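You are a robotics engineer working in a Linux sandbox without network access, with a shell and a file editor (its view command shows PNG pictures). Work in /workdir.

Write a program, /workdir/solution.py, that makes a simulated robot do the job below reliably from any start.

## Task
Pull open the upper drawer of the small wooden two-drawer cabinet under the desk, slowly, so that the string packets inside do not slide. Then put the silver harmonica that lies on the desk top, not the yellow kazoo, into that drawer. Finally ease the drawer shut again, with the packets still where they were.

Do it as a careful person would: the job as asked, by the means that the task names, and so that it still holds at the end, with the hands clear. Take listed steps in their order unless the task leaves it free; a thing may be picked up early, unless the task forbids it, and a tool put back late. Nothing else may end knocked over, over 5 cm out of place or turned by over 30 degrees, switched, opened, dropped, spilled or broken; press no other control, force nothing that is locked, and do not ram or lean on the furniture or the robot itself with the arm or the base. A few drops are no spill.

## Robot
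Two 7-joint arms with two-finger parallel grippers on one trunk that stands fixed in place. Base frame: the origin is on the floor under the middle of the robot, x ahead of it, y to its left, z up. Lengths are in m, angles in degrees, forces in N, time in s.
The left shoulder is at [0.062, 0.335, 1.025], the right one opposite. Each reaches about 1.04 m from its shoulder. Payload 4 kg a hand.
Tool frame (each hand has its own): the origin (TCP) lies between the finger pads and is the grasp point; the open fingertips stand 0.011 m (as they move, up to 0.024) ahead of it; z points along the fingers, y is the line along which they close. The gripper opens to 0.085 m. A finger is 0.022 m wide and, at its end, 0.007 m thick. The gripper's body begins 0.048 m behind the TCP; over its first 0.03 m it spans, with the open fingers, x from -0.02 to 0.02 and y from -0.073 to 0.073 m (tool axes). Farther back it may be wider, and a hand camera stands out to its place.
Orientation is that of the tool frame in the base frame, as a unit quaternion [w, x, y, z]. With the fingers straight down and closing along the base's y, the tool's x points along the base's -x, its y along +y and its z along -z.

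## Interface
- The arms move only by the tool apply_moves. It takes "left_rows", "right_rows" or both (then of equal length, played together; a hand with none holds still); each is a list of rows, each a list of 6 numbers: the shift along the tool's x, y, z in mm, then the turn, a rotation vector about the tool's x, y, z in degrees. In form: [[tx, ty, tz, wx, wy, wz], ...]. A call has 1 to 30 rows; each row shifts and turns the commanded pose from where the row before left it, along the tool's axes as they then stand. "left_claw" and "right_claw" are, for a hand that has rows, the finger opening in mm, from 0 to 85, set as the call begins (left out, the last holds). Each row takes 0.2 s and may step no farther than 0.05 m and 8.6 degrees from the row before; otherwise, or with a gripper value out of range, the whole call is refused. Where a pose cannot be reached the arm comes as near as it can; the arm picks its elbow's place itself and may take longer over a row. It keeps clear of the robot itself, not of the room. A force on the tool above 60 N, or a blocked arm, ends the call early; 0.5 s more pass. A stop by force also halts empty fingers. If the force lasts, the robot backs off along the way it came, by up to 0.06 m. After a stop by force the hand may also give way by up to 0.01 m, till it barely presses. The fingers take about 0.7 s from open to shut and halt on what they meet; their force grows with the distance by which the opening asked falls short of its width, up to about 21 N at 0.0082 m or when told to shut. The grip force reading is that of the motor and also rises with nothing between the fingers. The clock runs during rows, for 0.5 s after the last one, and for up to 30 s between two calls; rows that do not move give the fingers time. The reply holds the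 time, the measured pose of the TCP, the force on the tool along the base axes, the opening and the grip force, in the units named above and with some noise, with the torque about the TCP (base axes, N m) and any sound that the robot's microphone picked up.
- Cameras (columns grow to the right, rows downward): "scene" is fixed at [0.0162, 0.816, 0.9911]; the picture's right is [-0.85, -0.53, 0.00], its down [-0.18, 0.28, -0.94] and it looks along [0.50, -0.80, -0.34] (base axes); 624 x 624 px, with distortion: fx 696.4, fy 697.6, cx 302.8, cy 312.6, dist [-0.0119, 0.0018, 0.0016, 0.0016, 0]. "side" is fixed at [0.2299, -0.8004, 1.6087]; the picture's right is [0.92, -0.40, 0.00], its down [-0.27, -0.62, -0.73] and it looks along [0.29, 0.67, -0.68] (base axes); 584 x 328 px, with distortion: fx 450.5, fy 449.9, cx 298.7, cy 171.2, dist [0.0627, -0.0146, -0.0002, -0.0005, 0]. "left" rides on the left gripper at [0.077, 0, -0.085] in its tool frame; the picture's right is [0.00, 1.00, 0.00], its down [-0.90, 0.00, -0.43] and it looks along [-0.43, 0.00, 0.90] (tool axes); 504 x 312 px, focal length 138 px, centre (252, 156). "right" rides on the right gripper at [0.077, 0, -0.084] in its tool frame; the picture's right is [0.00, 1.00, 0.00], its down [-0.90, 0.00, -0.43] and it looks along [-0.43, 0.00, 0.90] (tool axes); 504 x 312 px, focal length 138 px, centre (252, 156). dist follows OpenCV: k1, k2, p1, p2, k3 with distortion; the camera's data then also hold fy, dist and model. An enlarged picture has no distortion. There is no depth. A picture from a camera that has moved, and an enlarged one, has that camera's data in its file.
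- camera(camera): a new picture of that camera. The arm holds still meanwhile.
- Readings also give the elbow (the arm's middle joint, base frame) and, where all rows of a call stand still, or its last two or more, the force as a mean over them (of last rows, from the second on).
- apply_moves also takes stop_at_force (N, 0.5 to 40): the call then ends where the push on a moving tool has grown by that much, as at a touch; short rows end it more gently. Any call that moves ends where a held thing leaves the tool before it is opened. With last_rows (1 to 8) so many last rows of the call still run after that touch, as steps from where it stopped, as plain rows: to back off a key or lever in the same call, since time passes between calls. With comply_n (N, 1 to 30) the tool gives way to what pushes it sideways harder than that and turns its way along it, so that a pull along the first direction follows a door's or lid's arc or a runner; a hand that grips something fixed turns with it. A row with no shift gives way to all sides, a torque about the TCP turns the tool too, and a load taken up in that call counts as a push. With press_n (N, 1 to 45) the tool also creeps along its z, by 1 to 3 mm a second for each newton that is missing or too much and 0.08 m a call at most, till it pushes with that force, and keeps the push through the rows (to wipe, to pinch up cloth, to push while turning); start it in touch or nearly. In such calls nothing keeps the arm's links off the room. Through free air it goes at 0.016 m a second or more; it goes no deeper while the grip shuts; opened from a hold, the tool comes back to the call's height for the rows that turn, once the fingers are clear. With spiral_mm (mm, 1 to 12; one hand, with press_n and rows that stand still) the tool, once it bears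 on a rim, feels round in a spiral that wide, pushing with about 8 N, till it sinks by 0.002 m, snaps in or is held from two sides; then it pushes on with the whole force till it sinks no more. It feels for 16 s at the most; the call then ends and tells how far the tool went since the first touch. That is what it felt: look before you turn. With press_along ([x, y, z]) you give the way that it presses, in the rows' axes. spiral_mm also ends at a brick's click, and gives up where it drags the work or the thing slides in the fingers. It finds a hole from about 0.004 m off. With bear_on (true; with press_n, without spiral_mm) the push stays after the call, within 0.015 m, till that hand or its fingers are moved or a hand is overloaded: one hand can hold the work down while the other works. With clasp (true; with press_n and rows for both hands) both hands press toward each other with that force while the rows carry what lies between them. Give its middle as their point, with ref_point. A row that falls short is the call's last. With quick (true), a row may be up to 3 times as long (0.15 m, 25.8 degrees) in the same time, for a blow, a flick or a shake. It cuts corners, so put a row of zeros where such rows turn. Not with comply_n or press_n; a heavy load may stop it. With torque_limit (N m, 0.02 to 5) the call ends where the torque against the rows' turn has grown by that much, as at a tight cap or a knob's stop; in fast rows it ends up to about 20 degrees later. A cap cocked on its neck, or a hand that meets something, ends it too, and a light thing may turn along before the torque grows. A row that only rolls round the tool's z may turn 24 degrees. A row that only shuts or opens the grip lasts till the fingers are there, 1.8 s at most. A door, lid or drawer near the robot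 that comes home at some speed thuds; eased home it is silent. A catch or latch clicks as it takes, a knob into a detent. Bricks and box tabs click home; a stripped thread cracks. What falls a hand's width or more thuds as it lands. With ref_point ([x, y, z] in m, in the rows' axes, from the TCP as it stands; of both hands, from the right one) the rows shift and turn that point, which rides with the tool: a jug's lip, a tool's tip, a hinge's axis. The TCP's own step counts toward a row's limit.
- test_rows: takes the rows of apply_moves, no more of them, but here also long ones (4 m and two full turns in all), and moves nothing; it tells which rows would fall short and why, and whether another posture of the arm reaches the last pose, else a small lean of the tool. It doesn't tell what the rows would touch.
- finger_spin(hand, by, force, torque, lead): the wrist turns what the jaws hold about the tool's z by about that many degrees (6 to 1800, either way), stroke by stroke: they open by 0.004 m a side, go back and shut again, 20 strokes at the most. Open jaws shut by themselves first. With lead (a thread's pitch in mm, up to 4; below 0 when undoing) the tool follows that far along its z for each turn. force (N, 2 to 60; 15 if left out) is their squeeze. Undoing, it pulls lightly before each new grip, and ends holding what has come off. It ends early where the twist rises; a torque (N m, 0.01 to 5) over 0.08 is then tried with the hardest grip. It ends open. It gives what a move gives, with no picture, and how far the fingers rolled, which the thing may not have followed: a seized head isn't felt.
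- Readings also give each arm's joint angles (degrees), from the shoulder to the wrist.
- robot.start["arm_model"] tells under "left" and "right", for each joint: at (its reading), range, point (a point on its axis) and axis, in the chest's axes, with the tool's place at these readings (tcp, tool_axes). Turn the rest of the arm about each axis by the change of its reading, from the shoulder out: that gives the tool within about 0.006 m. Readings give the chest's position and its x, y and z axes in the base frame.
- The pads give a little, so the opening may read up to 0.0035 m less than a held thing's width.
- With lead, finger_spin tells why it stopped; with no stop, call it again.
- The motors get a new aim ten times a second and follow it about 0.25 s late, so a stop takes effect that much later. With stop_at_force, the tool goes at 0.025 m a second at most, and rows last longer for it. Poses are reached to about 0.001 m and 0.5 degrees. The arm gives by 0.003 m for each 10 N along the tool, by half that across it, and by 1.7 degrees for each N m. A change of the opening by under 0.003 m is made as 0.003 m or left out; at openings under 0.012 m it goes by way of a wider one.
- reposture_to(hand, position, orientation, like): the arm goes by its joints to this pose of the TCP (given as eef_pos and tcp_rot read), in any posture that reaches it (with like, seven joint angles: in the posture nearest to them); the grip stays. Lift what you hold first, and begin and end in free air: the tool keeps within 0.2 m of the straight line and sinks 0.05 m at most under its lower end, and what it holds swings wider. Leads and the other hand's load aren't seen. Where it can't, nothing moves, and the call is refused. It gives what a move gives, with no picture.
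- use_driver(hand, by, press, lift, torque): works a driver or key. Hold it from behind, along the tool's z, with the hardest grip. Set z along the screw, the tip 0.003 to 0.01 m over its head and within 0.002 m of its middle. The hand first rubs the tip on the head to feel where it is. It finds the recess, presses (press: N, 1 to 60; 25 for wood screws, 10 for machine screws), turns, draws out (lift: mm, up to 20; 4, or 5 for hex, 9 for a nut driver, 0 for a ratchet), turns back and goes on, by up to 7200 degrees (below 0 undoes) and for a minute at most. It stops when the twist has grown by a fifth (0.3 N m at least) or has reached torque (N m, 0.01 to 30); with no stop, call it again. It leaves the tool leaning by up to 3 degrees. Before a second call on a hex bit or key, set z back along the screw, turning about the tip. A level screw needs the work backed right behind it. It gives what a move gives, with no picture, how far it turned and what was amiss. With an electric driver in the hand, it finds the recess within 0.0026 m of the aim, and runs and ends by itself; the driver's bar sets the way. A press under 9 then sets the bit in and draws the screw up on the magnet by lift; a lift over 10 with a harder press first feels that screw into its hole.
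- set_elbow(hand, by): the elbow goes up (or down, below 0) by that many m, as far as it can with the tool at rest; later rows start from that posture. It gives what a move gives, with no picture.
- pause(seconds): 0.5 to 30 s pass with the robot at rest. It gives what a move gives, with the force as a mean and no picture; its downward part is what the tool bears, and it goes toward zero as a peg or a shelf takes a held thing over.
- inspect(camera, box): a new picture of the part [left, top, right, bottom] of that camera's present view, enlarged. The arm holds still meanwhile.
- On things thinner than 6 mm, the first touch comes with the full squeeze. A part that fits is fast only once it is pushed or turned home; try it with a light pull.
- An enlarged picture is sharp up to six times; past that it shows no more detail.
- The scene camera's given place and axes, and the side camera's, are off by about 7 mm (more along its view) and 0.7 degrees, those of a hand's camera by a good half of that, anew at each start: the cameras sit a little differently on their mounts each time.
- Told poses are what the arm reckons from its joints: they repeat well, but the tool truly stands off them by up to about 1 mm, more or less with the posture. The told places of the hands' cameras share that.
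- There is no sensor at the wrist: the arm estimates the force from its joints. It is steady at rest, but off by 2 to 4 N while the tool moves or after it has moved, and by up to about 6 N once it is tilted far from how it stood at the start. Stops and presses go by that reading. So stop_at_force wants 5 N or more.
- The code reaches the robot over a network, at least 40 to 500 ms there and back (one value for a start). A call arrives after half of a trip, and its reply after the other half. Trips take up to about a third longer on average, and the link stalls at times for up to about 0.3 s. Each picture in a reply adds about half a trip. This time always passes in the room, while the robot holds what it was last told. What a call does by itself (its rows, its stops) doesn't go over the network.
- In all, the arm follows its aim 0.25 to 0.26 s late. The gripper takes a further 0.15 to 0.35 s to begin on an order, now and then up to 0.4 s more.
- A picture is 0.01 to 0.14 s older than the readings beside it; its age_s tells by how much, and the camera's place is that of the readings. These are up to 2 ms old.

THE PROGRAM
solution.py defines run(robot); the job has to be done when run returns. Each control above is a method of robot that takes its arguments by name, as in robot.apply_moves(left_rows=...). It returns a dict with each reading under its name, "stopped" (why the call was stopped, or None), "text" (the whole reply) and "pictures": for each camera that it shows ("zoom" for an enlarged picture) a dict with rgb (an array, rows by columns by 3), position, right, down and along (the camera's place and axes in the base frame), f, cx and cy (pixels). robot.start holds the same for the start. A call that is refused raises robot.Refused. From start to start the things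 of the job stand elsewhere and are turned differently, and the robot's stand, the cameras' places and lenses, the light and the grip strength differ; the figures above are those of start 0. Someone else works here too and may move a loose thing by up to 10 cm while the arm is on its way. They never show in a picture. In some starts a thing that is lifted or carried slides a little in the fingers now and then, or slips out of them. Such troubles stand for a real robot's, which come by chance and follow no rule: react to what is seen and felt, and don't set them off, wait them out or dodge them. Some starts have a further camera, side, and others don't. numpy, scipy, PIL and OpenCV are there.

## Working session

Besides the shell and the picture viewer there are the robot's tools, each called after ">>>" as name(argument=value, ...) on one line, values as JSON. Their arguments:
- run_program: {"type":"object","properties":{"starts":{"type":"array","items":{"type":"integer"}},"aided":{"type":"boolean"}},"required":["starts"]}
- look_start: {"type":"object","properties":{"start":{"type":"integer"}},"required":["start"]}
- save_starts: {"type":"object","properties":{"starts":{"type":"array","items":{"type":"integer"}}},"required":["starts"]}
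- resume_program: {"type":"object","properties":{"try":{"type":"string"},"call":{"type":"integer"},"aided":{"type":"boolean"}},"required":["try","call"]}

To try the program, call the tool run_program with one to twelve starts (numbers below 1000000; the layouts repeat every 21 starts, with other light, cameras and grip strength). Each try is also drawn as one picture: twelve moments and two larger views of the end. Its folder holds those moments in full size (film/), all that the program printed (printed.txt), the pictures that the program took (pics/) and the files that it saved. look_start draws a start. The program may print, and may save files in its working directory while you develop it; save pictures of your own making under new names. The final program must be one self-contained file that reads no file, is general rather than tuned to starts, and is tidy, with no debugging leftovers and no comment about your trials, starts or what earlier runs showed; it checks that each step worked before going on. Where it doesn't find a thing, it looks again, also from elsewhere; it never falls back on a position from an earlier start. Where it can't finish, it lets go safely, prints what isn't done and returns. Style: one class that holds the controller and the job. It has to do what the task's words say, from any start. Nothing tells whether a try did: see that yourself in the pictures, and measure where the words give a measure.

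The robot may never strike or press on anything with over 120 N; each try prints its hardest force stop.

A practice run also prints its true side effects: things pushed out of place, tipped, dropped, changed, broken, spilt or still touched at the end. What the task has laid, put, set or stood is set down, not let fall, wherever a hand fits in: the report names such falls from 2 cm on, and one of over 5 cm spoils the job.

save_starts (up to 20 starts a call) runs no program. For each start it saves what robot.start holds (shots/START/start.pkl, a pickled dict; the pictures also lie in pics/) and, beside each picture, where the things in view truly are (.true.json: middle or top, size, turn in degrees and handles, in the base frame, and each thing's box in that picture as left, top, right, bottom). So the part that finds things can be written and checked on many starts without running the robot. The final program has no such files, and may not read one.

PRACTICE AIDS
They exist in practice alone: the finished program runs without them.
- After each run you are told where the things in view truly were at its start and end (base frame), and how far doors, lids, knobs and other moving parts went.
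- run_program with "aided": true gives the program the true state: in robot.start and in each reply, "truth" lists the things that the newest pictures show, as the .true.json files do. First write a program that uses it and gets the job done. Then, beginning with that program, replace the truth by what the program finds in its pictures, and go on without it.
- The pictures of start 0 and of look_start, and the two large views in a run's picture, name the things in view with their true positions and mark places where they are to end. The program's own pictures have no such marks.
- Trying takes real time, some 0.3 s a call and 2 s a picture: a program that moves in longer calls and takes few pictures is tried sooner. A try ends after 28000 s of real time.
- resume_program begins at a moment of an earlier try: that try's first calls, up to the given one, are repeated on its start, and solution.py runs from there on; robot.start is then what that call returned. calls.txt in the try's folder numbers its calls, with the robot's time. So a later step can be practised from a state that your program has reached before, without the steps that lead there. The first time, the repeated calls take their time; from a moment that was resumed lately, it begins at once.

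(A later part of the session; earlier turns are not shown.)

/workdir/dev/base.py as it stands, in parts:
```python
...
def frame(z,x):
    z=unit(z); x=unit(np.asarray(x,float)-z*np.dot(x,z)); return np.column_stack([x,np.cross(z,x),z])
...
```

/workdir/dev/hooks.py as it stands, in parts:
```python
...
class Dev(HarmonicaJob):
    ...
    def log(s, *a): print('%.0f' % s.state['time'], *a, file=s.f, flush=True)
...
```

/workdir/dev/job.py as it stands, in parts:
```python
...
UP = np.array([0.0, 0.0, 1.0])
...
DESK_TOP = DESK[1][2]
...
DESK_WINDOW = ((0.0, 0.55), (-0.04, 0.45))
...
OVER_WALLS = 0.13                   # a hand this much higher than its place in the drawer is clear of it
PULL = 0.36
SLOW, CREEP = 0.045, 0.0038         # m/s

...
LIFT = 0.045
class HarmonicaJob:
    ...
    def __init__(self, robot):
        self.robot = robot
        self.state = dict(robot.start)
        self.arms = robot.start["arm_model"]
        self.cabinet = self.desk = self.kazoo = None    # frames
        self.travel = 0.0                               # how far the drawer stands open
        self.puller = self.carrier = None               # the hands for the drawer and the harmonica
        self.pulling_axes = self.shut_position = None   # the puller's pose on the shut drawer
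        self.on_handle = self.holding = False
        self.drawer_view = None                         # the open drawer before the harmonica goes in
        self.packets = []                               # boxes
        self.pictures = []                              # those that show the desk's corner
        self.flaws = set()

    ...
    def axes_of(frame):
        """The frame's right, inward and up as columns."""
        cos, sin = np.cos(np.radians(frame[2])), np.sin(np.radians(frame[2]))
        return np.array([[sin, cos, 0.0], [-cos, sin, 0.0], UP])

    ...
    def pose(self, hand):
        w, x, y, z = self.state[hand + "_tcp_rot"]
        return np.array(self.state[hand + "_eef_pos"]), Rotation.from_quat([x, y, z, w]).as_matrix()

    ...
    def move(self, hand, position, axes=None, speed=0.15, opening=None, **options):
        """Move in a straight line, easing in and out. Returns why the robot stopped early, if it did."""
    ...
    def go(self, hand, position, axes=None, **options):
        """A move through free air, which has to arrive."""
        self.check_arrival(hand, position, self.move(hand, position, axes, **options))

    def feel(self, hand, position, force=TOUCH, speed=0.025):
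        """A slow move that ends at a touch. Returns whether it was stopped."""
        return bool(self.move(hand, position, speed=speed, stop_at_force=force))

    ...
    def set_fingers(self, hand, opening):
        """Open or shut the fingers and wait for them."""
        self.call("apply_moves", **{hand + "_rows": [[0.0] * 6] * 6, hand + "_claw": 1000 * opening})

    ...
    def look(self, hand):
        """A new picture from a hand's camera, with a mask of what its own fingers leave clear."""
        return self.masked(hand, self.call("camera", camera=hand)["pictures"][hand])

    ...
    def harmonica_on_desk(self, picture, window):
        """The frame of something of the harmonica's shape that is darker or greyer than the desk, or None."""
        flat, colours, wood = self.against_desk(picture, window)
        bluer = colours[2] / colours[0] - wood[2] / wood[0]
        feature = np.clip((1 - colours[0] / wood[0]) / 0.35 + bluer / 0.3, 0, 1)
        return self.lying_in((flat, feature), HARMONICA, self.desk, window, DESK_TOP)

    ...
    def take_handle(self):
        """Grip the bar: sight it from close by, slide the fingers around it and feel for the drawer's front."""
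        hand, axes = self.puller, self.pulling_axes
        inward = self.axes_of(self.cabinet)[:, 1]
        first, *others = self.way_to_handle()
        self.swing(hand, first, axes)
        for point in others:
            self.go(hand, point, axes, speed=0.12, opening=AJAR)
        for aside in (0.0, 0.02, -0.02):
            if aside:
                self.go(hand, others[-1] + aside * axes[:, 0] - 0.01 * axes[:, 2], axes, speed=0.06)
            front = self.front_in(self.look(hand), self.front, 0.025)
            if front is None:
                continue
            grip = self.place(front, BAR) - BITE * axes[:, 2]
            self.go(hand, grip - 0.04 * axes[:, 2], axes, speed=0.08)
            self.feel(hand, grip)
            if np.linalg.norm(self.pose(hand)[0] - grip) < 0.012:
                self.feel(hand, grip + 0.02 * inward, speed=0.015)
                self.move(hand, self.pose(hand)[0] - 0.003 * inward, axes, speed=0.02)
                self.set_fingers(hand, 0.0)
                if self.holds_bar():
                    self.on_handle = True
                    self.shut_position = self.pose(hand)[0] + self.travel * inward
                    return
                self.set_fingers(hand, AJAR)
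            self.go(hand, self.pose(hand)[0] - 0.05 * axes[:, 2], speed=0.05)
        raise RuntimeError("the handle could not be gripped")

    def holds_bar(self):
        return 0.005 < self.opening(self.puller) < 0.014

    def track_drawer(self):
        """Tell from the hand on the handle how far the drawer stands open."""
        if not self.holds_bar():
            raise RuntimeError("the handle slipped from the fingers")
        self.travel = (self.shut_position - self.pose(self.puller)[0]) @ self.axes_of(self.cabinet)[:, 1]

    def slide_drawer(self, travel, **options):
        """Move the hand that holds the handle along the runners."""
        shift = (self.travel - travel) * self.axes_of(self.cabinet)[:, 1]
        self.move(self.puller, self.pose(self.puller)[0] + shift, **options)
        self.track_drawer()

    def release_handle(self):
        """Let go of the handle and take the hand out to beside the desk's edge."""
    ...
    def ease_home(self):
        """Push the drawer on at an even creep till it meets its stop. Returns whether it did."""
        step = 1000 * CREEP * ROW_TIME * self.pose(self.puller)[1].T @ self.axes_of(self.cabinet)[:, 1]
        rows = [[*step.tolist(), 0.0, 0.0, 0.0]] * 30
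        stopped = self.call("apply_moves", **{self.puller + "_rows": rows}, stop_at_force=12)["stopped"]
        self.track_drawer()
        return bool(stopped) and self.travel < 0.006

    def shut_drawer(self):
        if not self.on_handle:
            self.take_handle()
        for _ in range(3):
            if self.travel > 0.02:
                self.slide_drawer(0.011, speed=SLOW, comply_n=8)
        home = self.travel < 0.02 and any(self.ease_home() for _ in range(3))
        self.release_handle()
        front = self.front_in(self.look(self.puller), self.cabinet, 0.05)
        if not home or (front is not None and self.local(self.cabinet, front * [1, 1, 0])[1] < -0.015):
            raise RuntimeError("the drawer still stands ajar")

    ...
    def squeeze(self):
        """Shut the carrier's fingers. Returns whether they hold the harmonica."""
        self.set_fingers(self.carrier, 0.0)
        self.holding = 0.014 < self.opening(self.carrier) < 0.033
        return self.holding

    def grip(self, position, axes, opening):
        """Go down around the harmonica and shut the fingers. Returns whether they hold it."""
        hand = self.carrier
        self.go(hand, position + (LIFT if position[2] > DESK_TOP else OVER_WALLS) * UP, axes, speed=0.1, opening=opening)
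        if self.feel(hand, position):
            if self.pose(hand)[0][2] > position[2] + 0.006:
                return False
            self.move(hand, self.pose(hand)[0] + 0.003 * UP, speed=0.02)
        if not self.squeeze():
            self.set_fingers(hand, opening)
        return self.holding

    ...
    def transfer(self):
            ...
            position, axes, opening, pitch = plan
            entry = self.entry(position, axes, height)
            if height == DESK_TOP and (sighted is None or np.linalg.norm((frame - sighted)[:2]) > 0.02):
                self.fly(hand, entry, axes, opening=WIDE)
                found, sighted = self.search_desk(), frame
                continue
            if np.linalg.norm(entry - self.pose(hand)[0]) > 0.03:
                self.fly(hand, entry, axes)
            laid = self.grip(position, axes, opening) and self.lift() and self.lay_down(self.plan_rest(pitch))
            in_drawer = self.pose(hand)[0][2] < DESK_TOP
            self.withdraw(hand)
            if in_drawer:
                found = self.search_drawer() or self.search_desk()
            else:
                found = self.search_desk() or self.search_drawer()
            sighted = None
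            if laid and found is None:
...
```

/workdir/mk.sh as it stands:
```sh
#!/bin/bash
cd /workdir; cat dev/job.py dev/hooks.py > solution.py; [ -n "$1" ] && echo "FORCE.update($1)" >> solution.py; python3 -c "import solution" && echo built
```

>>> run_program(starts=[19,15,5,16,10,8], aided=true)

```text
start 19: the program ran to its end; ended at 143 s after 52 calls; force stops 0; side effects: none; picture: runs/017_start19/film.png
truly, at the start (base frame, m): top pedestal drawer middle [0.857, 0.251, 0.411], slid to 0.0 (shut 0.0, open 0.38); harmonica middle [0.842, 0.087, 0.709], turned 178.0 degrees
truly, at the end (base frame, m): top pedestal drawer middle [0.857, 0.251, 0.411], slid to -0.0 (shut 0.0, open 0.38); harmonica middle [0.837, 0.211, 0.387], turned 135.0 degrees; string packet middle [0.853, 0.358, 0.393], turned -45.0 degrees; string packet middle [0.945, 0.266, 0.393], turned -43.0 degrees; string packet middle [0.945, 0.45, 0.393], turned -47.0 degrees; string packet middle [1.036, 0.358, 0.393], turned -47.0 degrees; drawer lock thumb turn middle [0.854, -0.005, 0.495], turned to -0.0 degrees (shut 0.0, open 90.0); metronome weight middle [0.521, 0.776, 0.918], slid to 0.0399 (shut 0.0, open 0.08); metronome arm middle [0.523, 0.778, 0.892], turned to 0.0 degrees (shut -25.0, open 25.0)
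truly, parts that move: top pedestal drawer slides from 0 (shut) to 380 (open) mm: 0 at the start, 0 to 360.8 on the way, -0 at the end; metronome weight slides from 0 (shut) to 80 (open) mm: 39.9 at the start, 39.9 to 39.9 on the way, 39.9 at the end; metronome arm turns from -25 (shut) to 25 (open) degrees: 0 at the start, 0 to 0 on the way, 0 at the end; drawer lock thumb turn turns from 0 (shut) to 90 (open) degrees: -0 at the start, -0 to -0 on the way, -0 at the end; bottom pedestal drawer slides from 0 (shut) to 380 (open) mm: 0 at the start, 0 to 0 on the way, 0 at the end
The harmonica lies in the drawer and the drawer is shut.
t=143 []

start 15: the program ran to its end; ended at 165 s after 52 calls; force stops 0; side effects: none; picture: runs/017_start15/film.png
truly, at the start (base frame, m): top pedestal drawer middle [0.822, 0.286, 0.411], slid to 0.0 (shut 0.0, open 0.38); harmonica middle [0.966, 0.109, 0.709], turned 41.0 degrees
truly, at the end (base frame, m): top pedestal drawer middle [0.822, 0.286, 0.411], slid to 0.0 (shut 0.0, open 0.38); harmonica middle [0.792, 0.232, 0.387], turned -45.0 degrees; string packet middle [0.804, 0.38, 0.393], turned -45.0 degrees; string packet middle [0.896, 0.288, 0.393], turned -43.0 degrees; string packet middle [0.896, 0.472, 0.393], turned -47.0 degrees; string packet middle [0.988, 0.38, 0.393], turned -47.0 degrees; drawer lock thumb turn middle [0.819, 0.03, 0.495], turned to -0.0 degrees (shut 0.0, open 90.0)
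truly, parts that move: top pedestal drawer slides from 0 (shut) to 380 (open) mm: 0 at the start, 0 to 360.7 on the way, 0 at the end; drawer lock thumb turn turns from 0 (shut) to 90 (open) degrees: -0 at the start, -0 to -0 on the way, -0 at the end; bottom pedestal drawer slides from 0 (shut) to 380 (open) mm: 0 at the start, 0 to 0 on the way, 0 at the end
The harmonica lies in the drawer and the drawer is shut.
t=164 []

start 5: the program ran to its end; ended at 173 s after 66 calls; force stops 0; side effects: none; picture: runs/017_start5/film.png
truly, at the start (base frame, m): top pedestal drawer middle [0.857, 0.392, 0.411], slid to 0.0 (shut 0.0, open 0.38); harmonica middle [0.863, 0.21, 0.709], turned 28.0 degrees
truly, at the end (base frame, m): top pedestal drawer middle [0.857, 0.392, 0.411], slid to -0.0 (shut 0.0, open 0.38); harmonica middle [0.785, 0.307, 0.387], turned -76.0 degrees; string packet middle [0.795, 0.442, 0.393], turned -45.0 degrees; string packet middle [0.887, 0.35, 0.393], turned -43.0 degrees; string packet middle [0.886, 0.534, 0.393], turned -47.0 degrees; string packet middle [0.978, 0.442, 0.393], turned -47.0 degrees; drawer lock thumb turn middle [0.854, 0.136, 0.495], turned to -0.0 degrees (shut 0.0, open 90.0); string packet middle [0.887, 0.35, 0.387], turned -44.0 degrees; string packet middle [0.887, 0.35, 0.381], turned -49.0 degrees; string packet middle [0.795, 0.442, 0.387], turned -48.0 degrees
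truly, parts that move: top pedestal drawer slides from 0 (shut) to 380 (open) mm: 0 at the start, 0 to 361.1 on the way, -0 at the end; drawer lock thumb turn turns from 0 (shut) to 90 (open) degrees: -0 at the start, -0 to -0 on the way, -0 at the end; bottom pedestal drawer slides from 0 (shut) to 380 (open) mm: 0 at the start, 0 to 0 on the way, 0 at the end
The harmonica lies in the drawer and the drawer is shut.
t=172 ['nogrip']

start 16: the program ran to its end; ended at 197 s after 61 calls; force stops 0; side effects: none; picture: runs/017_start16/film.png
truly, at the start (base frame, m): top pedestal drawer middle [0.893, 0.357, 0.411], slid to 0.0 (shut 0.0, open 0.38); harmonica middle [0.868, 0.142, 0.709], turned -73.0 degrees
truly, at the end (base frame, m): top pedestal drawer middle [0.893, 0.357, 0.411], slid to -0.0 (shut 0.0, open 0.38); harmonica middle [0.814, 0.465, 0.387], turned 77.0 degrees; string packet middle [0.821, 0.325, 0.393], turned -45.0 degrees; string packet middle [0.913, 0.233, 0.393], turned -43.0 degrees; string packet middle [0.913, 0.416, 0.393], turned -47.0 degrees; string packet middle [1.005, 0.325, 0.393], turned -47.0 degrees; drawer lock thumb turn middle [0.89, 0.1, 0.495], turned to -0.0 degrees (shut 0.0, open 90.0); string packet middle [0.821, 0.325, 0.387], turned -48.0 degrees; string packet middle [0.913, 0.233, 0.387], turned -44.0 degrees; string packet middle [0.913, 0.233, 0.381], turned -49.0 degrees
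truly, parts that move: top pedestal drawer slides from 0 (shut) to 380 (open) mm: 0 at the start, 0 to 360.4 on the way, -0 at the end; drawer lock thumb turn turns from 0 (shut) to 90 (open) degrees: -0 at the start, -0 to -0 on the way, -0 at the end; bottom pedestal drawer slides from 0 (shut) to 380 (open) mm: 0 at the start, 0 to 0 on the way, 0 at the end
The harmonica lies in the drawer and the drawer is shut.
t=196 ['nogrip']

start 10: the program ran to its end; ended at 175 s after 63 calls; force stops 0; side effects: none; picture: runs/017_start10/film.png
truly, at the start (base frame, m): top pedestal drawer middle [0.928, 0.322, 0.411], slid to 0.0 (shut 0.0, open 0.38); harmonica middle [0.822, 0.08, 0.709], turned 153.0 degrees
truly, at the end (base frame, m): top pedestal drawer middle [0.928, 0.322, 0.411], slid to -0.0 (shut 0.0, open 0.38); harmonica middle [0.923, 0.315, 0.387], turned 135.0 degrees; string packet middle [0.947, 0.452, 0.393], turned -45.0 degrees; string packet middle [1.039, 0.36, 0.393], turned -43.0 degrees; string packet middle [1.039, 0.544, 0.393], turned -47.0 degrees; string packet middle [1.13, 0.452, 0.393], turned -47.0 degrees; drawer lock thumb turn middle [0.925, 0.065, 0.495], turned to -0.0 degrees (shut 0.0, open 90.0)
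truly, parts that move: top pedestal drawer slides from 0 (shut) to 380 (open) mm: 0 at the start, 0 to 362.8 on the way, -0 at the end; drawer lock thumb turn turns from 0 (shut) to 90 (open) degrees: -0 at the start, -0 to -0 on the way, -0 at the end; bottom pedestal drawer slides from 0 (shut) to 380 (open) mm: 0 at the start, 0 to 0 on the way, 0 at the end
The harmonica lies in the drawer and the drawer is shut.
t=175 ['nogrip']

start 8: the program ran to its end; ended at 172 s after 54 calls; force stops 0; side effects: none; picture: runs/017_start8/film.png
truly, at the start (base frame, m): top pedestal drawer middle [0.787, 0.321, 0.411], slid to 0.0 (shut 0.0, open 0.38); harmonica middle [0.925, 0.093, 0.709], turned 115.0 degrees
truly, at the end (base frame, m): top pedestal drawer middle [0.787, 0.321, 0.411], slid to 0.0 (shut 0.0, open 0.38); harmonica middle [0.744, 0.256, 0.387], turned 110.0 degrees; string packet middle [0.759, 0.405, 0.393], turned -45.0 degrees; string packet middle [0.851, 0.313, 0.393], turned -43.0 degrees; string packet middle [0.851, 0.497, 0.393], turned -47.0 degrees; string packet middle [0.943, 0.405, 0.393], turned -47.0 degrees; drawer lock thumb turn middle [0.784, 0.065, 0.495], turned to -0.0 degrees (shut 0.0, open 90.0)
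truly, parts that move: top pedestal drawer slides from 0 (shut) to 380 (open) mm: 0 at the start, 0 to 361 on the way, 0 at the end; drawer lock thumb turn turns from 0 (shut) to 90 (open) degrees: -0 at the start, -0 to -0 on the way, -0 at the end; bottom pedestal drawer slides from 0 (shut) to 380 (open) mm: 0 at the start, 0 to 0 on the way, 0 at the end
The harmonica lies in the drawer and the drawer is shut.
t=171 []
```

```bash
cd /workdir && for s in 5 16 10; do echo "== $s"; awk '/packets/{f=1} /L lay_down/{f=0} f' runs/017_start$s/log.txt | grep -v kazoo | cut -c1-165; done; grep -H -E "SOUND|REFUSED|in_drawer" runs/017_*/log.txt | cut -c10-150
```

```text
== 5
65  packets [array([-0.14 ,  0.116,  0.104,  0.5  ])] travel 0.3597648875321211 cabinet [ 0.729  0.26  45.135]
65  see harmonica_on_desk pic 5 [0.44, 0.44, 0.25] [130.  57.] err [-2. -1.] 3 true [131.  60. 709.] 28 tilt 0
65  see harmonica_on_desk pic 6 [0.4, 0.39, 0.19] [132.  57.] err [-1. -2.] 5 true [131.  60. 709.] 28 tilt 0
65  plan ('pitch', 54, 'open', 0.067, 'skew', 0)
69 L transfer  at 116 -16 787 miss 1 F -3 2 0 w85 q 14 67 -25 58 -111 -56 85 e -20 -22 119 
69  see harmonica_on_desk pic 7 [0.48, 0.48, 0.27] [133.  56.] err [-1. -4.] -0 true [131.  60. 709.] 28 tilt 0
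69  see harmonica_on_desk pic 8 [0.43, 0.43, 0.19] [132.  56.] err [-1. -4.] -0 true [131.  60. 709.] 28 tilt 0
69  plan ('pitch', 54, 'open', 0.067, 'skew', 0)
72 L grip  at 131 52 774 miss 1 F -1 1 -1 w67 q 9 72 -27 48 -110 -52 98 e -21 -19 115 
76 L grip  at 131 52 728 miss 1 F -2 2 1 w67 q 10 76 -26 48 -108 -49 95 e -20 -19 112 
78 L grip fingers at 131 52 728 miss 0 F -2 2 1 w0 q 10 76 -26 48 -108 -49 95 e -20 -19 112 
81 L grip fingers at 131 52 728 miss 0 F 0 3 1 w67 q 10 76 -26 48 -108 -49 95 e -20 -19 112 
84 L withdraw  at 131 51 773 miss 0 F -1 2 2 w67 q 9 72 -28 48 -110 -52 98 e -21 -19 115 
86 L withdraw  at 110 -15 790 miss 1 F -1 1 0 w85 q 12 65 -26 64 -107 -51 85 e -21 -21 120 
86  see harmonica_on_desk pic 9 [0.45, 0.44, 0.28] [120.   7.] err [22.  8.] 1 true [111. -14. 709.] 27 tilt 0
86  see harmonica_on_desk pic 10 [0.44, 0.43, 0.23] [120.   7.] err [21.  9.] 5 true [111. -14. 709.] 27 tilt 0
86  plan ('pitch', 54, 'open', 0.067, 'skew', 0)
88 L transfer  at 103 -66 788 miss 0 F -1 2 1 w85 q 17 63 -24 68 -109 -54 77 e -20 -24 121 
88  see harmonica_on_desk pic 11 [0.46, 0.46, 0.24] [113. -19.] err [-1. -5.] -1 true [111. -14. 709.] 27 tilt 0
88  see harmonica_on_desk pic 12 [0.46, 0.45, 0.26] [111. -17.] err [-2. -3.] 4 true [111. -14. 709.] 27 tilt 0
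88  plan ('pitch', 54, 'open', 0.067, 'skew', 0)
90 L transfer  at 92 -90 788 miss 1 F -1 2 0 w85 q 18 61 -24 72 -108 -54 73 e -20 -26 123 
90  see harmonica_on_desk pic 13 [0.5, 0.5, 0.25] [113. -18.] err [-2. -5.] -0 true [111. -14. 709.] 27 tilt 0
90  see harmonica_on_desk pic 14 [0.45, 0.43, 0.22] [113. -18.] err [-1. -4.] 0 true [111. -14. 709.] 27 tilt 0
90  plan ('pitch', 54, 'open', 0.067, 'skew', 0)
92 L grip  at 112 -22 773 miss 1 F -2 2 0 w67 q 12 66 -25 64 -107 -50 84 e -21 -22 120 
96 L grip  at 111 -22 728 miss 1 F -1 2 2 w67 q 13 70 -23 64 -104 -47 80 e -20 -21 117 
99 L grip fingers at 111 -22 728 miss 0 F -1 2 2 w27 q 13 70 -23 64 -104 -47 80 e -19 -22 117 
101 L lift  at 111 -22 772 miss 1 F -1 2 -2 w27 q 12 66 -25 65 -107 -50 84 e -21 -22 120 
104 L lift  at 82 -29 772 miss 1 F -1 0 2 w27 q -4 59 -28 86 -91 -18 106 e -30 -15 124 
== 16
76  packets [array([-0.084,  0.057,  0.162,  0.301])] travel 0.3594212121503168 cabinet [ 0.761  0.226 45.034]
76  see harmonica_on_desk pic 5 [0.51, 0.51, 0.24] [131.  19.] err [-1.  4.] -2 true [135.  16. 709.] -73 tilt 0
76  see harmonica_on_desk pic 6 [0.43, 0.22, 0.2] [132.  21.] err [1. 5.] -2 true [135.  16. 709.] -73 tilt 0
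76  plan ('pitch', 54, 'open', 0.073, 'skew', 12)
82 L transfer  at 60 44 787 miss 1 F 4 1 0 w85 q -6 72 -5 40 -33 58 83 e -32 -11 115 
82  see harmonica_on_desk pic 7 [0.5, 0.3, 0.26] [135.  22.] err [4. 5.] -2 true [135.  16. 709.] -73 tilt 0
82  see harmonica_on_desk pic 8 [0.49, 0.19, 0.19] [134.  23.] err [4. 5.] -1 true [135.  16. 709.] -73 tilt 0
82  plan ('pitch', 54, 'open', 0.073, 'skew', 12)
87 L grip  at 130 23 773 miss 1 F 2 1 -1 w73 q 1 82 -3 19 -32 64 72 e -28 -13 108 
91 L grip  at 130 26 738 miss 10 F 1 2 1 w74 q 1 86 -3 16 -32 63 72 e -28 -13 105 STOP the force on the tool changed by as much
94 L withdraw  at 130 25 782 miss 1 F 2 0 1 w73 q 1 82 -3 18 -31 65 71 e -28 -13 108 
96 L withdraw  at 62 46 790 miss 1 F 2 1 0 w85 q -6 73 -6 38 -32 58 81 e -32 -11 115 
96  see harmonica_on_desk pic 9 [0.56, 0.34, 0.32] [144. -33.] err [3. 7.] -1 true [146. -40. 709.] -73 tilt 0
96  see harmonica_on_desk pic 10 [0.47, 0.32, 0.26] [141. -37.] err [-1.  6.] 6 true [146. -40. 709.] -73 tilt 0
96  plan ('pitch', 54, 'open', 0.067, 'skew', 0)
100 L transfer  at 73 -9 788 miss 1 F 2 3 0 w85 q -4 69 -9 47 -32 54 85 e -32 -13 117 
100  see harmonica_on_desk pic 11 [0.61, 0.41, 0.41] [145. -35.] err [3. 5.] -3 true [146. -40. 709.] -73 tilt 0
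100  see harmonica_on_desk pic 12 [0.55, 0.4, 0.37] [145. -35.] err [3. 4.] -4 true [146. -40. 709.] -73 tilt 0
100  plan ('pitch', 54, 'open', 0.069, 'skew', 4)
105 L grip  at 141 -34 772 miss 2 F 1 1 1 w69 q 3 83 -7 18 -29 69 78 e -27 -14 107 
109 L grip  at 141 -32 729 miss 1 F 1 3 1 w69 q 3 87 -7 15 -29 67 79 e -26 -14 104 
112 L grip fingers at 142 -32 729 miss 0 F 1 3 1 w27 q 3 87 -7 15 -29 67 79 e -26 -14 104 
115 L lift  at 142 -32 775 miss 0 F 1 1 -1 w27 q 3 83 -7 16 -28 70 77 e -27 -14 107 
118 L lift  at 85 -38 771 miss 1 F 2 1 -2 w27 q 21 58 12 78 -47 11 41 e -25 -27 124 
== 10
68  packets [array([-0.13 ,  0.233,  0.112,  0.5  ])] travel 0.3607195258521582 cabinet [ 0.798  0.191 45.   ]
68  see harmonica_on_desk pic 5 [0.62, 0.32, 0.32] [ 96. -56.] err [4. 4.] 2 true [ 96. -62. 709.] 153 tilt 0
68  see harmonica_on_desk pic 6 [0.52, 0.3, 0.3] [ 96. -56.] err [4. 4.] 1 true [ 96. -62. 709.] 153 tilt 0
68  plan ('pitch', 54, 'open', 0.067, 'skew', 0)
71 L transfer  at 25 -81 787 miss 1 F 0 0 0 w85 q 13 54 -2 84 -41 9 51 e -34 -24 127 
71  see harmonica_on_desk pic 7 [0.64, 0.31, 0.31] [ 97. -59.] err [2. 1.] -3 true [ 96. -62. 709.] 153 tilt 0
71  see harmonica_on_desk pic 8 [0.6, 0.31, 0.3] [ 96. -59.] err [2. 2.] -4 true [ 96. -62. 709.] 153 tilt 0
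71  plan ('pitch', 54, 'open', 0.067, 'skew', 0)
75 L grip  at 91 -60 773 miss 0 F 1 0 0 w67 q 16 63 4 65 -38 21 47 e -30 -24 121 
78 L grip  at 92 -60 728 miss 1 F 2 0 2 w67 q 14 67 1 64 -38 17 50 e -29 -23 118 
82 L grip fingers at 92 -60 728 miss 0 F 2 0 1 w0 q 14 67 1 64 -38 17 50 e -29 -23 118 
84 L grip fingers at 92 -60 728 miss 0 F 1 0 0 w68 q 14 67 1 64 -38 17 50 e -29 -23 118 
87 L withdraw  at 92 -61 774 miss 1 F 1 0 2 w68 q 16 63 5 65 -39 21 48 e -30 -24 121 
89 L withdraw  at 23 -76 790 miss 1 F 1 1 1 w85 q 9 55 -6 82 -39 11 57 e -35 -22 126 
89  see harmonica_on_desk pic 9 [0.41, 0.24, 0.2] [167. -42.] err [7. 3.] -1 true [165. -49. 709.] 150 tilt 0
89  see harmonica_on_desk pic 10 [0.41, 0.21, 0.21] [166. -49.] err [ 1. -0.] 4 true [165. -49. 709.] 150 tilt 0
89  plan ('pitch', 54, 'open', 0.067, 'skew', 0)
92 L transfer  at 96 -74 787 miss 1 F 1 0 -1 w85 q 22 61 10 67 -40 20 40 e -29 -28 122 
92  see harmonica_on_desk pic 11 [0.48, 0.27, 0.22] [164. -43.] err [4. 5.] 0 true [165. -49. 709.] 150 tilt 0
92  see harmonica_on_desk pic 12 [0.45, 0.24, 0.22] [165. -44.] err [3. 4.] -3 true [165. -49. 709.] 150 tilt 0
92  plan ('pitch', 54, 'open', 0.067, 'skew', 0)
95 L grip  at 159 -44 773 miss 1 F 2 0 0 w67 q 19 73 13 40 -36 36 38 e -26 -25 114 
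99 L grip  at 160 -45 728 miss 0 F 1 2 1 w67 q 19 77 13 39 -39 33 40 e -26 -24 111 
102 L grip fingers at 161 -45 729 miss 0 F 1 0 1 w27 q 19 77 13 39 -39 33 40 e -26 -24 111 
105 L lift  at 161 -45 773 miss 1 F -1 0 1 w27 q 19 73 14 40 -37 36 38 e -26 -25 114 
107 L lift  at 86 -27 772 miss 1 F 0 0 -2 w27 q 24 64 18 64 -40 21 29 e -27 -28 120 
start10/log.txt:139  see harmonica_in_drawer pic 14 [0.61, 0.22, 0.21] [   5. -183.] err [5. 1.] -0 true [   2. -187.  387.] 135 tilt 0
start10/log.txt:166   SOUND heard: thud
start15/log.txt:126  see harmonica_in_drawer pic 10 [0.62, 0.25, 0.22] [  19. -226.] err [6. 8.] 1 true [  21. -236.  387.] -45 tilt 0
start15/log.txt:155   SOUND heard: thud
start16/log.txt:157  see harmonica_in_drawer pic 14 [0.66, 0.63, 0.32] [-135. -152.] err [-0.  4.] 6 true [-132. -154.  387.] 77 tilt 0
start19/log.txt:109  see harmonica_in_drawer pic 10 [0.56, 0.25, 0.22] [   7. -216.] err [1. 2.] 1 true [   8. -217.  387.] 135 tilt 0
start19/log.txt:134   SOUND heard: thud
start5/log.txt:136  see harmonica_in_drawer pic 16 [0.62, 0.32, 0.26] [  -1. -295.] err [-9.  0.] -3 true [   6. -289.  387.] -76 tilt 0
start8/log.txt:132  see harmonica_in_drawer pic 10 [0.57, 0.29, 0.24] [  18. -252.] err [-2.  3.] 0 true [  22. -253.  387.] 110 tilt 0
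start8/log.txt:162   SOUND heard: thud
```

```bash
cd /workdir && for s in 10 15 19 8 5 16; do echo "== $s"; awk '/L park/{n++} n>=2' runs/017_start$s/log.txt | grep -E "slide|SOUND|fingers" | cut -c1-100; tail -8 runs/017_start$s/calls.txt | head -4 | tr '\n' ' '; echo; done
```

```text
== 10
161 R slide_drawer  at 0 -48 470 miss 1 F -4 0 2 w10 q 30 110 -12 29 18 -12 -87 e -5 -51 88 
166   SOUND heard: thud
168 R release_handle fingers at 1 -36 470 miss 0 F -1 1 1 w36 q 30 113 -18 21 25 -8 -89 e -5 -52 86 
56 150.7 s apply_moves 57 155.8 s apply_moves 58 161.0 s apply_moves 59 165.8 s apply_moves 
== 15
149 R slide_drawer  at -1 -48 469 miss 1 F -4 -3 0 w10 q 31 101 -10 64 4 -40 -75 e 0 -40 94 
155   SOUND heard: thud
157 R release_handle fingers at 1 -36 470 miss 0 F 1 0 -2 w36 q 31 102 -10 62 4 -38 -75 e 0 -40 94 
45 138.3 s apply_moves 46 143.5 s apply_moves 47 148.8 s apply_moves 48 154.6 s apply_moves 
== 19
129 R slide_drawer  at -1 -48 469 miss 1 F -4 -2 -1 w10 q 26 102 -9 62 11 -38 -79 e -2 -41 94 
134   SOUND heard: thud
137 R release_handle fingers at -2 -36 469 miss 0 F -1 1 -1 w36 q 26 102 -9 59 12 -36 -80 e -2 -41 9
45 119.0 s apply_moves 46 124.0 s apply_moves 47 129.0 s apply_moves 48 134.3 s apply_moves 
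== 8
156 R slide_drawer  at 1 -50 469 miss 1 F 0 -5 -1 w10 q 39 100 0 66 8 -42 -92 e 0 -38 95 
162   SOUND heard: thud
164 R release_handle fingers at 1 -36 469 miss 0 F -1 -1 0 w36 q 39 101 -1 63 9 -39 -92 e 0 -38 94 
47 145.4 s apply_moves 48 150.7 s apply_moves 49 156.0 s apply_moves 50 161.7 s apply_moves 
== 5
158 R slide_drawer  at 1 -49 469 miss 1 F 2 -2 2 w10 q 35 108 -13 35 20 -16 -90 e 2 -50 89 
166 R release_handle fingers at 1 -36 469 miss 0 F 3 1 2 w36 q 35 111 -17 28 25 -12 -92 e 1 -51 87 
59 148.1 s apply_moves 60 153.1 s apply_moves 61 158.1 s apply_moves 62 163.0 s apply_moves 
== 16
181 R slide_drawer  at -1 -49 470 miss 1 F -7 0 -1 w10 q 32 110 -20 34 2 -18 -65 e -1 -51 88 
189 R release_handle fingers at 1 -36 470 miss 0 F -1 -2 0 w36 q 33 112 -20 28 2 -14 -65 e -2 -51 87
54 169.8 s apply_moves 55 175.2 s apply_moves 56 180.7 s apply_moves 57 186.2 s apply_moves 
```

```bash
cd /workdir && cat > solution.py <<'E'
import numpy as np
from scipy.spatial.transform import Rotation
def run(robot):
    st=robot.start; w,x,y,z=st['right_tcp_rot']; R=Rotation.from_quat([x,y,z,w]).as_matrix(); inw=np.array([.7071,.7071,0]); d=R.T@inw; p0=np.array(st['right_eef_pos'])
    def mv(mm,n,**k):
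        o=robot.apply_moves(right_rows=[[*(d*mm/n).tolist(),0,0,0]]*n,**k)
        return (np.array(o['right_eef_pos'])-p0)@inw*1e3-11.5,np.array(o['right_contact_force'])@inw,bool(o['stopped']),'thud' in o['text']
    at=-11.5
    for v in (1,1.6,2.4,3.8,6):
        out=[]
        for rep in range(7):
            at=mv(-40-at,6)[0]; at=mv(-14-at,6)[0]; at=mv(-min(3*v,9)-0.15*rep-at,6)[0]; a0=at; r=mv(v*6,30,stop_at_force=12); at=r[0]
            out.append('%.1f>%.1f F%.0f%s%s'%(a0,r[0],r[1],' s'*r[2],' THUD'*r[3]))
        print(v,' | '.join(out))
    robot.apply_moves(right_rows=[[0]*6],right_claw=36)
E
```

```text
(no output)
```

>>> resume_program(try="017_start15", call=47)

```text
start 15: the program ran to its end; ended at 597 s after 141 calls; force stops 0; side effects: pedestal top is still touched; picture: runs/018_start15/film.png
truly, at the start (base frame, m): top pedestal drawer middle [0.822, 0.286, 0.411], slid to 0.0 (shut 0.0, open 0.38); harmonica middle [0.966, 0.109, 0.709], turned 41.0 degrees
truly, at the end (base frame, m): top pedestal drawer middle [0.822, 0.286, 0.411], slid to -0.0 (shut 0.0, open 0.38); harmonica middle [0.792, 0.232, 0.387], turned -45.0 degrees; drawer lock thumb turn middle [0.819, 0.03, 0.495], turned to -0.0 degrees (shut 0.0, open 90.0); bottom pedestal drawer middle [0.813, 0.277, 0.161], slid to 0.0 (shut 0.0, open 0.38); hard drive middle [0.937, 0.435, 0.561], turned -41.0 degrees
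truly, parts that move: top pedestal drawer slides from 0 (shut) to 380 (open) mm: 0 at the start, 0 to 360.7 on the way, -0 at the end; drawer lock thumb turn turns from 0 (shut) to 90 (open) degrees: -0 at the start, -0 to -0 on the way, -0 at the end; bottom pedestal drawer slides from 0 (shut) to 380 (open) mm: 0 at the start, 0 to 0 on the way, 0 at the end
1 -2.6>0.8 F-13 THUD | -2.7>1.0 F-4 s | -3.4>1.8 F-9 THUD | -3.6>2.4 F-8 | -4.5>2.4 F-5 | -4.9>1.4 F-7 | -5.3>2.1 F-5
1.6 -5.9>4.9 F-7 | -5.3>5.7 F-7 | -5.5>5.5 F-5 | -5.6>4.6 F-7 | -5.8>5.0 F-7 | -6.0>4.6 F-4 | -5.6>5.3 F-6
2.4 -7.7>7.0 F-7 | -8.2>7.0 F-7 | -7.8>6.7 F-6 | -8.3>6.1 F-7 | -8.1>6.5 F-6 | -7.7>6.3 F-6 | -7.7>7.3 F-6
3.8 -9.2>9.6 F-11 | -9.7>9.6 F-9 | -9.7>9.7 F-13 | -9.2>9.5 F-11 | -9.9>9.7 F-12 | -9.5>9.7 F-11 | -10.2>9.6 F-9
6 -9.3>9.4 F-4 s | -9.1>9.8 F-2 s | -9.9>9.4 F-3 s | -8.0>9.6 F-4 s THUD | -9.5>9.6 F-3 s | -9.3>9.4 F-3 s | -10.4>9.7 F-3 s THUD
```

```bash
cd /workdir && cat > solution.py <<'E'
import numpy as np
from scipy.spatial.transform import Rotation
def run(robot):
    st=robot.start; w,x,y,z=st['right_tcp_rot']; R=Rotation.from_quat([x,y,z,w]).as_matrix(); inw=np.array([.7071,.7071,0]); d=R.T@inw; p0=np.array(st['right_eef_pos'])
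    def mv(mm,n,tag='',**k):
        o=robot.apply_moves(right_rows=[[*(d*mm/n).tolist(),0,0,0]]*n,**k); p=np.array(o['right_eef_pos'])-p0; at=p@inw*1e3-11.5
        t=[t for t in robot.camera(camera='right')['truth'] if 'top ped' in t['name']][0]['now']
        print(tag,'at %.1f z %.1f true %.1f F%.0f'%(at,p[2]*1e3,-t*1e3,np.array(o['right_contact_force'])@inw),'g%.0f'%o['right_gripper_force'],'s'*bool(o['stopped']),'THUD'*('thud' in o['text']),end=' | ')
        return at
    at=mv(0,1,'start')
    for v in (1,1,1,1.6,1.6,2.4):
        print(); at=mv(-40-at,6,'out'); at=mv(-14-at,6,'in'); at=mv(-3*v-at,6,'near'); at=mv(v*6,30,'v%.1f'%v,stop_at_force=12)
    mv(0,6,'open',right_claw=36)
E
```

```text
(no output)
```

>>> resume_program(try="017_start15", call=47, aided=true)

```text
start 15: the program ran to its end; ended at 246 s after 52 calls; force stops 0; side effects: pedestal top is still touched; picture: runs/019_start15/film.png
truly, at the start (base frame, m): top pedestal drawer middle [0.822, 0.286, 0.411], slid to 0.0 (shut 0.0, open 0.38); harmonica middle [0.966, 0.109, 0.709], turned 41.0 degrees
truly, at the end (base frame, m): top pedestal drawer middle [0.822, 0.286, 0.411], slid to -0.0 (shut 0.0, open 0.38); harmonica middle [0.792, 0.232, 0.387], turned -45.0 degrees; drawer lock thumb turn middle [0.819, 0.03, 0.495], turned to -0.0 degrees (shut 0.0, open 90.0); bottom pedestal drawer middle [0.813, 0.277, 0.161], slid to 0.0 (shut 0.0, open 0.38); hard drive middle [0.937, 0.435, 0.561], turned -41.0 degrees
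truly, parts that move: top pedestal drawer slides from 0 (shut) to 380 (open) mm: 0 at the start, 0 to 38.4 on the way, -0 at the end; drawer lock thumb turn turns from 0 (shut) to 90 (open) degrees: -0 at the start, -0 to -0 on the way, -0 at the end; bottom pedestal drawer slides from 0 (shut) to 380 (open) mm: 0 at the start, 0 to 0 on the way, 0 at the end
start at -11.4 z 0.0 true -11.7 F-5 g31   | 
out at -36.4 z 0.1 true -36.7 F5 g31   | in at -18.3 z 0.0 true -18.8 F-6 g31   | near at -2.4 z 0.2 true -3.0 F-4 g31   | v1.0 at 0.9 z -0.1 true 0.0 F-13 g30  THUD | 
out at -33.9 z -0.1 true -34.8 F4 g31   | in at -16.9 z -0.3 true -17.8 F-5 g31   | near at -3.4 z -0.3 true -4.3 F-6 g31   | v1.0 at 1.5 z -0.7 true 0.0 F-13 g31   | 
out at -34.6 z -0.6 true -36.2 F4 g31   | in at -17.3 z -0.4 true -18.7 F-5 g30   | near at -3.8 z -0.6 true -5.4 F-6 g31   | v1.0 at 1.9 z -1.0 true 0.0 F-10 g31   | 
out at -35.0 z -1.0 true -36.9 F4 g31   | in at -17.1 z -1.2 true -19.3 F-6 g31   | near at -4.6 z -1.1 true -6.7 F-7 g31   | v1.6 at 2.7 z -1.5 true 0.0 F-12 g30   | 
out at -33.2 z -1.6 true -36.1 F4 g30   | in at -17.0 z -1.6 true -20.0 F-4 g31   | near at -4.9 z -1.8 true -7.8 F-6 g32   | v1.6 at 3.6 z -1.9 true 0.0 F-10 g31   | 
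out at -35.0 z -2.1 true -38.4 F3 g30   | in at -16.8 z -2.0 true -20.1 F-4 g31   | near at -6.9 z -2.1 true -10.6 F-5 g30   | v2.4 at 4.1 z -2.4 true 0.0 F-13 g30   | open at 3.7 z -2.3 true 0.0 F-3 g0   |
```

```bash
cd /workdir && cat > solution.py <<'E'
import numpy as np
from scipy.spatial.transform import Rotation
def run(robot):
    st=robot.start; w,x,y,z=st['right_tcp_rot']; R=Rotation.from_quat([x,y,z,w]).as_matrix(); inw=np.array([.7071,.7071,0]); d=R.T@inw; p0=np.array(st['right_eef_pos']); rng=np.random.default_rng(0)
    def mv(steps,**k):
        o=robot.apply_moves(right_rows=[[*(d*m).tolist(),0,0,0] for m in steps],**k)
        return (np.array(o['right_eef_pos'])-p0)@inw*1e3,bool(o['stopped']),'thud' in o['text']
    home=11.5; at=0; res={}
    for rep in range(8):
      for name,v,gap,kw in (('v1',1,2.5,{}),('v2',2,6,{}),('v3',3,10,{}),('v5',5,12,{}),('v8',8,15,{}),('v2s',2,6,dict(stop_at_force=8)),('v3c',3,10,dict(comply_n=8))):
        t=0; at=mv([(home-45-at)/6]*6)[0]; at=mv([(home-14-at)/6]*6)[0]; at,_,t=mv([(home-gap-rng.uniform(0,.5)-at)/8]*8); a0=at-home
        n=min(30,int((gap+3)/v/.2)); at,s,th=mv([v*.2]*n,**kw)
        a2,_,t2=mv([.4]*20,stop_at_force=8); home=at=a2
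        res.setdefault(name,[]).append('early' if t else 'T' if th else 'late' if t2 else '.')
    for k,v in res.items(): print(k,*v)
    print(home)
    robot.apply_moves(right_rows=[[0]*6],right_claw=36)
E
```

```text
(no output)
```

>>> resume_program(try="017_start15", call=47)

```text
start 15: the program ran to its end; ended at 942 s after 281 calls; force stops 0; side effects: pedestal top is still touched; picture: runs/020_start15/film.png
truly, at the start (base frame, m): top pedestal drawer middle [0.822, 0.286, 0.411], slid to 0.0 (shut 0.0, open 0.38); harmonica middle [0.966, 0.109, 0.709], turned 41.0 degrees
truly, at the end (base frame, m): top pedestal drawer middle [0.822, 0.286, 0.411], slid to -0.0 (shut 0.0, open 0.38); harmonica middle [0.792, 0.232, 0.387], turned -45.0 degrees; drawer lock thumb turn middle [0.819, 0.03, 0.495], turned to -0.0 degrees (shut 0.0, open 90.0); bottom pedestal drawer middle [0.813, 0.277, 0.161], slid to 0.0 (shut 0.0, open 0.38); hard drive middle [0.937, 0.435, 0.561], turned -41.0 degrees
truly, parts that move: top pedestal drawer slides from 0 (shut) to 380 (open) mm: 0 at the start, 0 to 44.2 on the way, -0 at the end; drawer lock thumb turn turns from 0 (shut) to 90 (open) degrees: -0 at the start, -0 to -0 on the way, -0 at the end; bottom pedestal drawer slides from 0 (shut) to 380 (open) mm: 0 at the start, 0 to 0 on the way, 0 at the end
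v1 . T . . . . . .
v2 . . . . . . T .
v3 . . . . . T . .
v5 . . . . . T . .
v8 . . T . . T T .
v2s . T . T . . . .
v3c T . . . . T . .
21.071580000000015
```

```bash
cd /workdir && cat > solution.py <<'E'
import numpy as np
from scipy.spatial.transform import Rotation
def run(robot):
    st=robot.start; w,x,y,z=st['right_tcp_rot']; R=Rotation.from_quat([x,y,z,w]).as_matrix(); inw=np.array([.7071,.7071,0]); d=R.T@inw; p0=np.array(st['right_eef_pos']); rng=np.random.default_rng(0)
    def mv(steps,**k):
        o=robot.apply_moves(right_rows=[[*(d*m).tolist(),0,0,0] for m in steps],**k)
        return (np.array(o['right_eef_pos'])-p0)@inw*1e3,bool(o['stopped']),'thud' in o['text']
    home=12; at=0; res={}
    for rep in range(8):
      for name,v,gap,op,far in (('open3.8',3.8,11,36,45),('hold3.8',3.8,11,0,45),('holdfar',3.8,11,0,200),('open2',2,4,36,45),('hold2',2,5,0,45)):
        n=6 if far<50 else 24
        at=mv([(home-far-at)/n]*n)[0]; at=mv([(home-14-at)/n]*n)[0]; at,_,t=mv([(home-gap-rng.uniform(0,.5)-at)/8]*8)
        if op: mv([0]*6,right_claw=op)
        at,s,th=mv([v*.2]*30,stop_at_force=12); t2=False
        if not s: at,_,t2=mv([.4]*30,stop_at_force=10)
        res.setdefault(name,[]).append(('early' if t else 'T' if th else 'late' if t2 else '.')+'%.0f'%(at-home))
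        mv([0]*6,right_claw=36); at=mv([(home-at-2)/4]*4)[0]; at=mv([0]*6,right_claw=0)[0]
    for k,v in res.items(): print(k,*v)
    robot.apply_moves(right_rows=[[0]*6],right_claw=36)
E
```

```text
(no output)
```

>>> resume_program(try="017_start15", call=47)

```text
start 15: the program ran to its end; ended at 1122 s after 312 calls; force stops 0; side effects: none; picture: runs/021_start15/film.png
truly, at the start (base frame, m): top pedestal drawer middle [0.822, 0.286, 0.411], slid to 0.0 (shut 0.0, open 0.38); harmonica middle [0.966, 0.109, 0.709], turned 41.0 degrees
truly, at the end (base frame, m): top pedestal drawer middle [0.822, 0.286, 0.411], slid to 0.0001 (shut 0.0, open 0.38); harmonica middle [0.792, 0.232, 0.387], turned -45.0 degrees; drawer lock thumb turn middle [0.819, 0.03, 0.495], turned to -0.0 degrees (shut 0.0, open 90.0); bottom pedestal drawer middle [0.813, 0.277, 0.161], slid to 0.0 (shut 0.0, open 0.38); hard drive middle [0.937, 0.435, 0.561], turned -41.0 degrees; kazoo middle [0.986, -0.081, 0.711], turned -45.0 degrees
truly, parts that move: top pedestal drawer slides from 0 (shut) to 380 (open) mm: 0 at the start, 0 to 199 on the way, 0.1 at the end; drawer lock thumb turn turns from 0 (shut) to 90 (open) degrees: -0 at the start, -0 to -0 on the way, -0 at the end; bottom pedestal drawer slides from 0 (shut) to 380 (open) mm: 0 at the start, 0 to 0 on the way, 0 at the end
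open3.8 .15 .15 .15 .14 .15 .9 .15 .14
hold3.8 .0 .-1 .-1 .-0 .1 .0 T2 .-0
holdfar .-1 .-2 T-2 .-1 .-0 .-0 .0 .-1
open2 .8 .8 .14 .8 .11 .15 T9 T15
hold2 .0 .-1 .-1 T0 .0 T1 .1 .-0
```

```bash
cd /workdir && cat > ed5.py <<'E'
s=open('dev/job.py').read()
def rep(x,y):
    global s
    assert s.count(x)==1,(x,s.count(x)); s=s.replace(x,y)
rep("SLOW, CREEP = 0.045, 0.0038","SLOW, CREEP = 0.045, 0.0025")
rep("self.slide_drawer(0.011, speed","self.slide_drawer(0.008, speed")
rep("rows}, stop_at_force=12)[\"stopped\"]","rows}, stop_at_force=10)[\"stopped\"]")
rep('''                    self.shut_position = self.pose(hand)[0] + self.travel * inward
                    return
''','''                    if self.shut_position is None:
                        self.shut_position = self.pose(hand)[0]
                    self.track_drawer()
                    return
''')
rep('''        if not self.holds_bar():
            raise RuntimeError("the handle slipped from the fingers")
        self.travel''','''        self.travel''')
rep('''        """Move the hand that holds the handle along the runners."""
        shift = (self.travel - travel) * self.axes_of(self.cabinet)[:, 1]
        self.move(self.puller, self.pose(self.puller)[0] + shift, **options)
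        self.track_drawer()
''','''        """Move the hand that holds the handle along the runners, and grip anew if the bar slips out."""
        shift = (self.travel - travel) * self.axes_of(self.cabinet)[:, 1]
        stopped = self.move(self.puller, self.pose(self.puller)[0] + shift, **options)
        if stopped:
            self.set_fingers(self.puller, 0.0)
        self.track_drawer()
        if not self.holds_bar():
            self.release_handle()
            self.take_handle()
''')
rep('''    def grip(self, position, axes, opening):
        """Go down around the harmonica and shut the fingers. Returns whether they hold it."""
        hand = self.carrier
        self.go(hand, position + (LIFT if position[2] > DESK_TOP else OVER_WALLS) * UP, axes, speed=0.1, opening=opening)
        if self.feel(hand, position):
            if self.pose(hand)[0][2] > position[2] + 0.006:
                return False
            self.move(hand, self.pose(hand)[0] + 0.003 * UP, speed=0.02)
        if not self.squeeze():
''','''    def lies_elsewhere(self, frame):
        """Whether the carrier's camera shows the harmonica on the desk, but away from a frame."""
        seen = self.harmonica_on_desk(self.look(self.carrier), DESK_WINDOW)
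        return seen is not None and np.linalg.norm((seen - frame)[:2]) > 0.025

    def grip(self, frame, position, axes, opening):
        """Go down around the harmonica and shut the fingers. Returns whether they hold it."""
        hand, on_desk = self.carrier, position[2] > DESK_TOP
        self.go(hand, position + (LIFT if on_desk else OVER_WALLS) * UP, axes, speed=0.1, opening=opening)
        if on_desk and self.lies_elsewhere(frame):
            return False
        if self.feel(hand, position):
            if self.pose(hand)[0][2] > position[2] + 0.006:
                return False
            self.move(hand, self.pose(hand)[0] + 0.003 * UP, speed=0.02)
        if on_desk and self.lies_elsewhere(frame):
            return False
        if not self.squeeze():
''')
rep("self.grip(position, axes, opening) and","self.grip(frame, position, axes, opening) and")
open('dev/job.py','w').write(s)
E
python3 ed5.py; ./mk.sh; cat > sm.sh <<'E'
#!/bin/bash
# short summary of a run batch
cd /workdir; for d in runs/$1_*; do echo "== $d $(tail -1 $d/printed.txt)"; grep -E "SOUND|REFUSED|plan|harmonica" $d/log.txt | sed -E 's/ see harmonica_(on|in)_//; s/ tilt 0//; s/pic //' | cut -c1-110; done
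E
chmod +x sm.sh
```

```text
built
```

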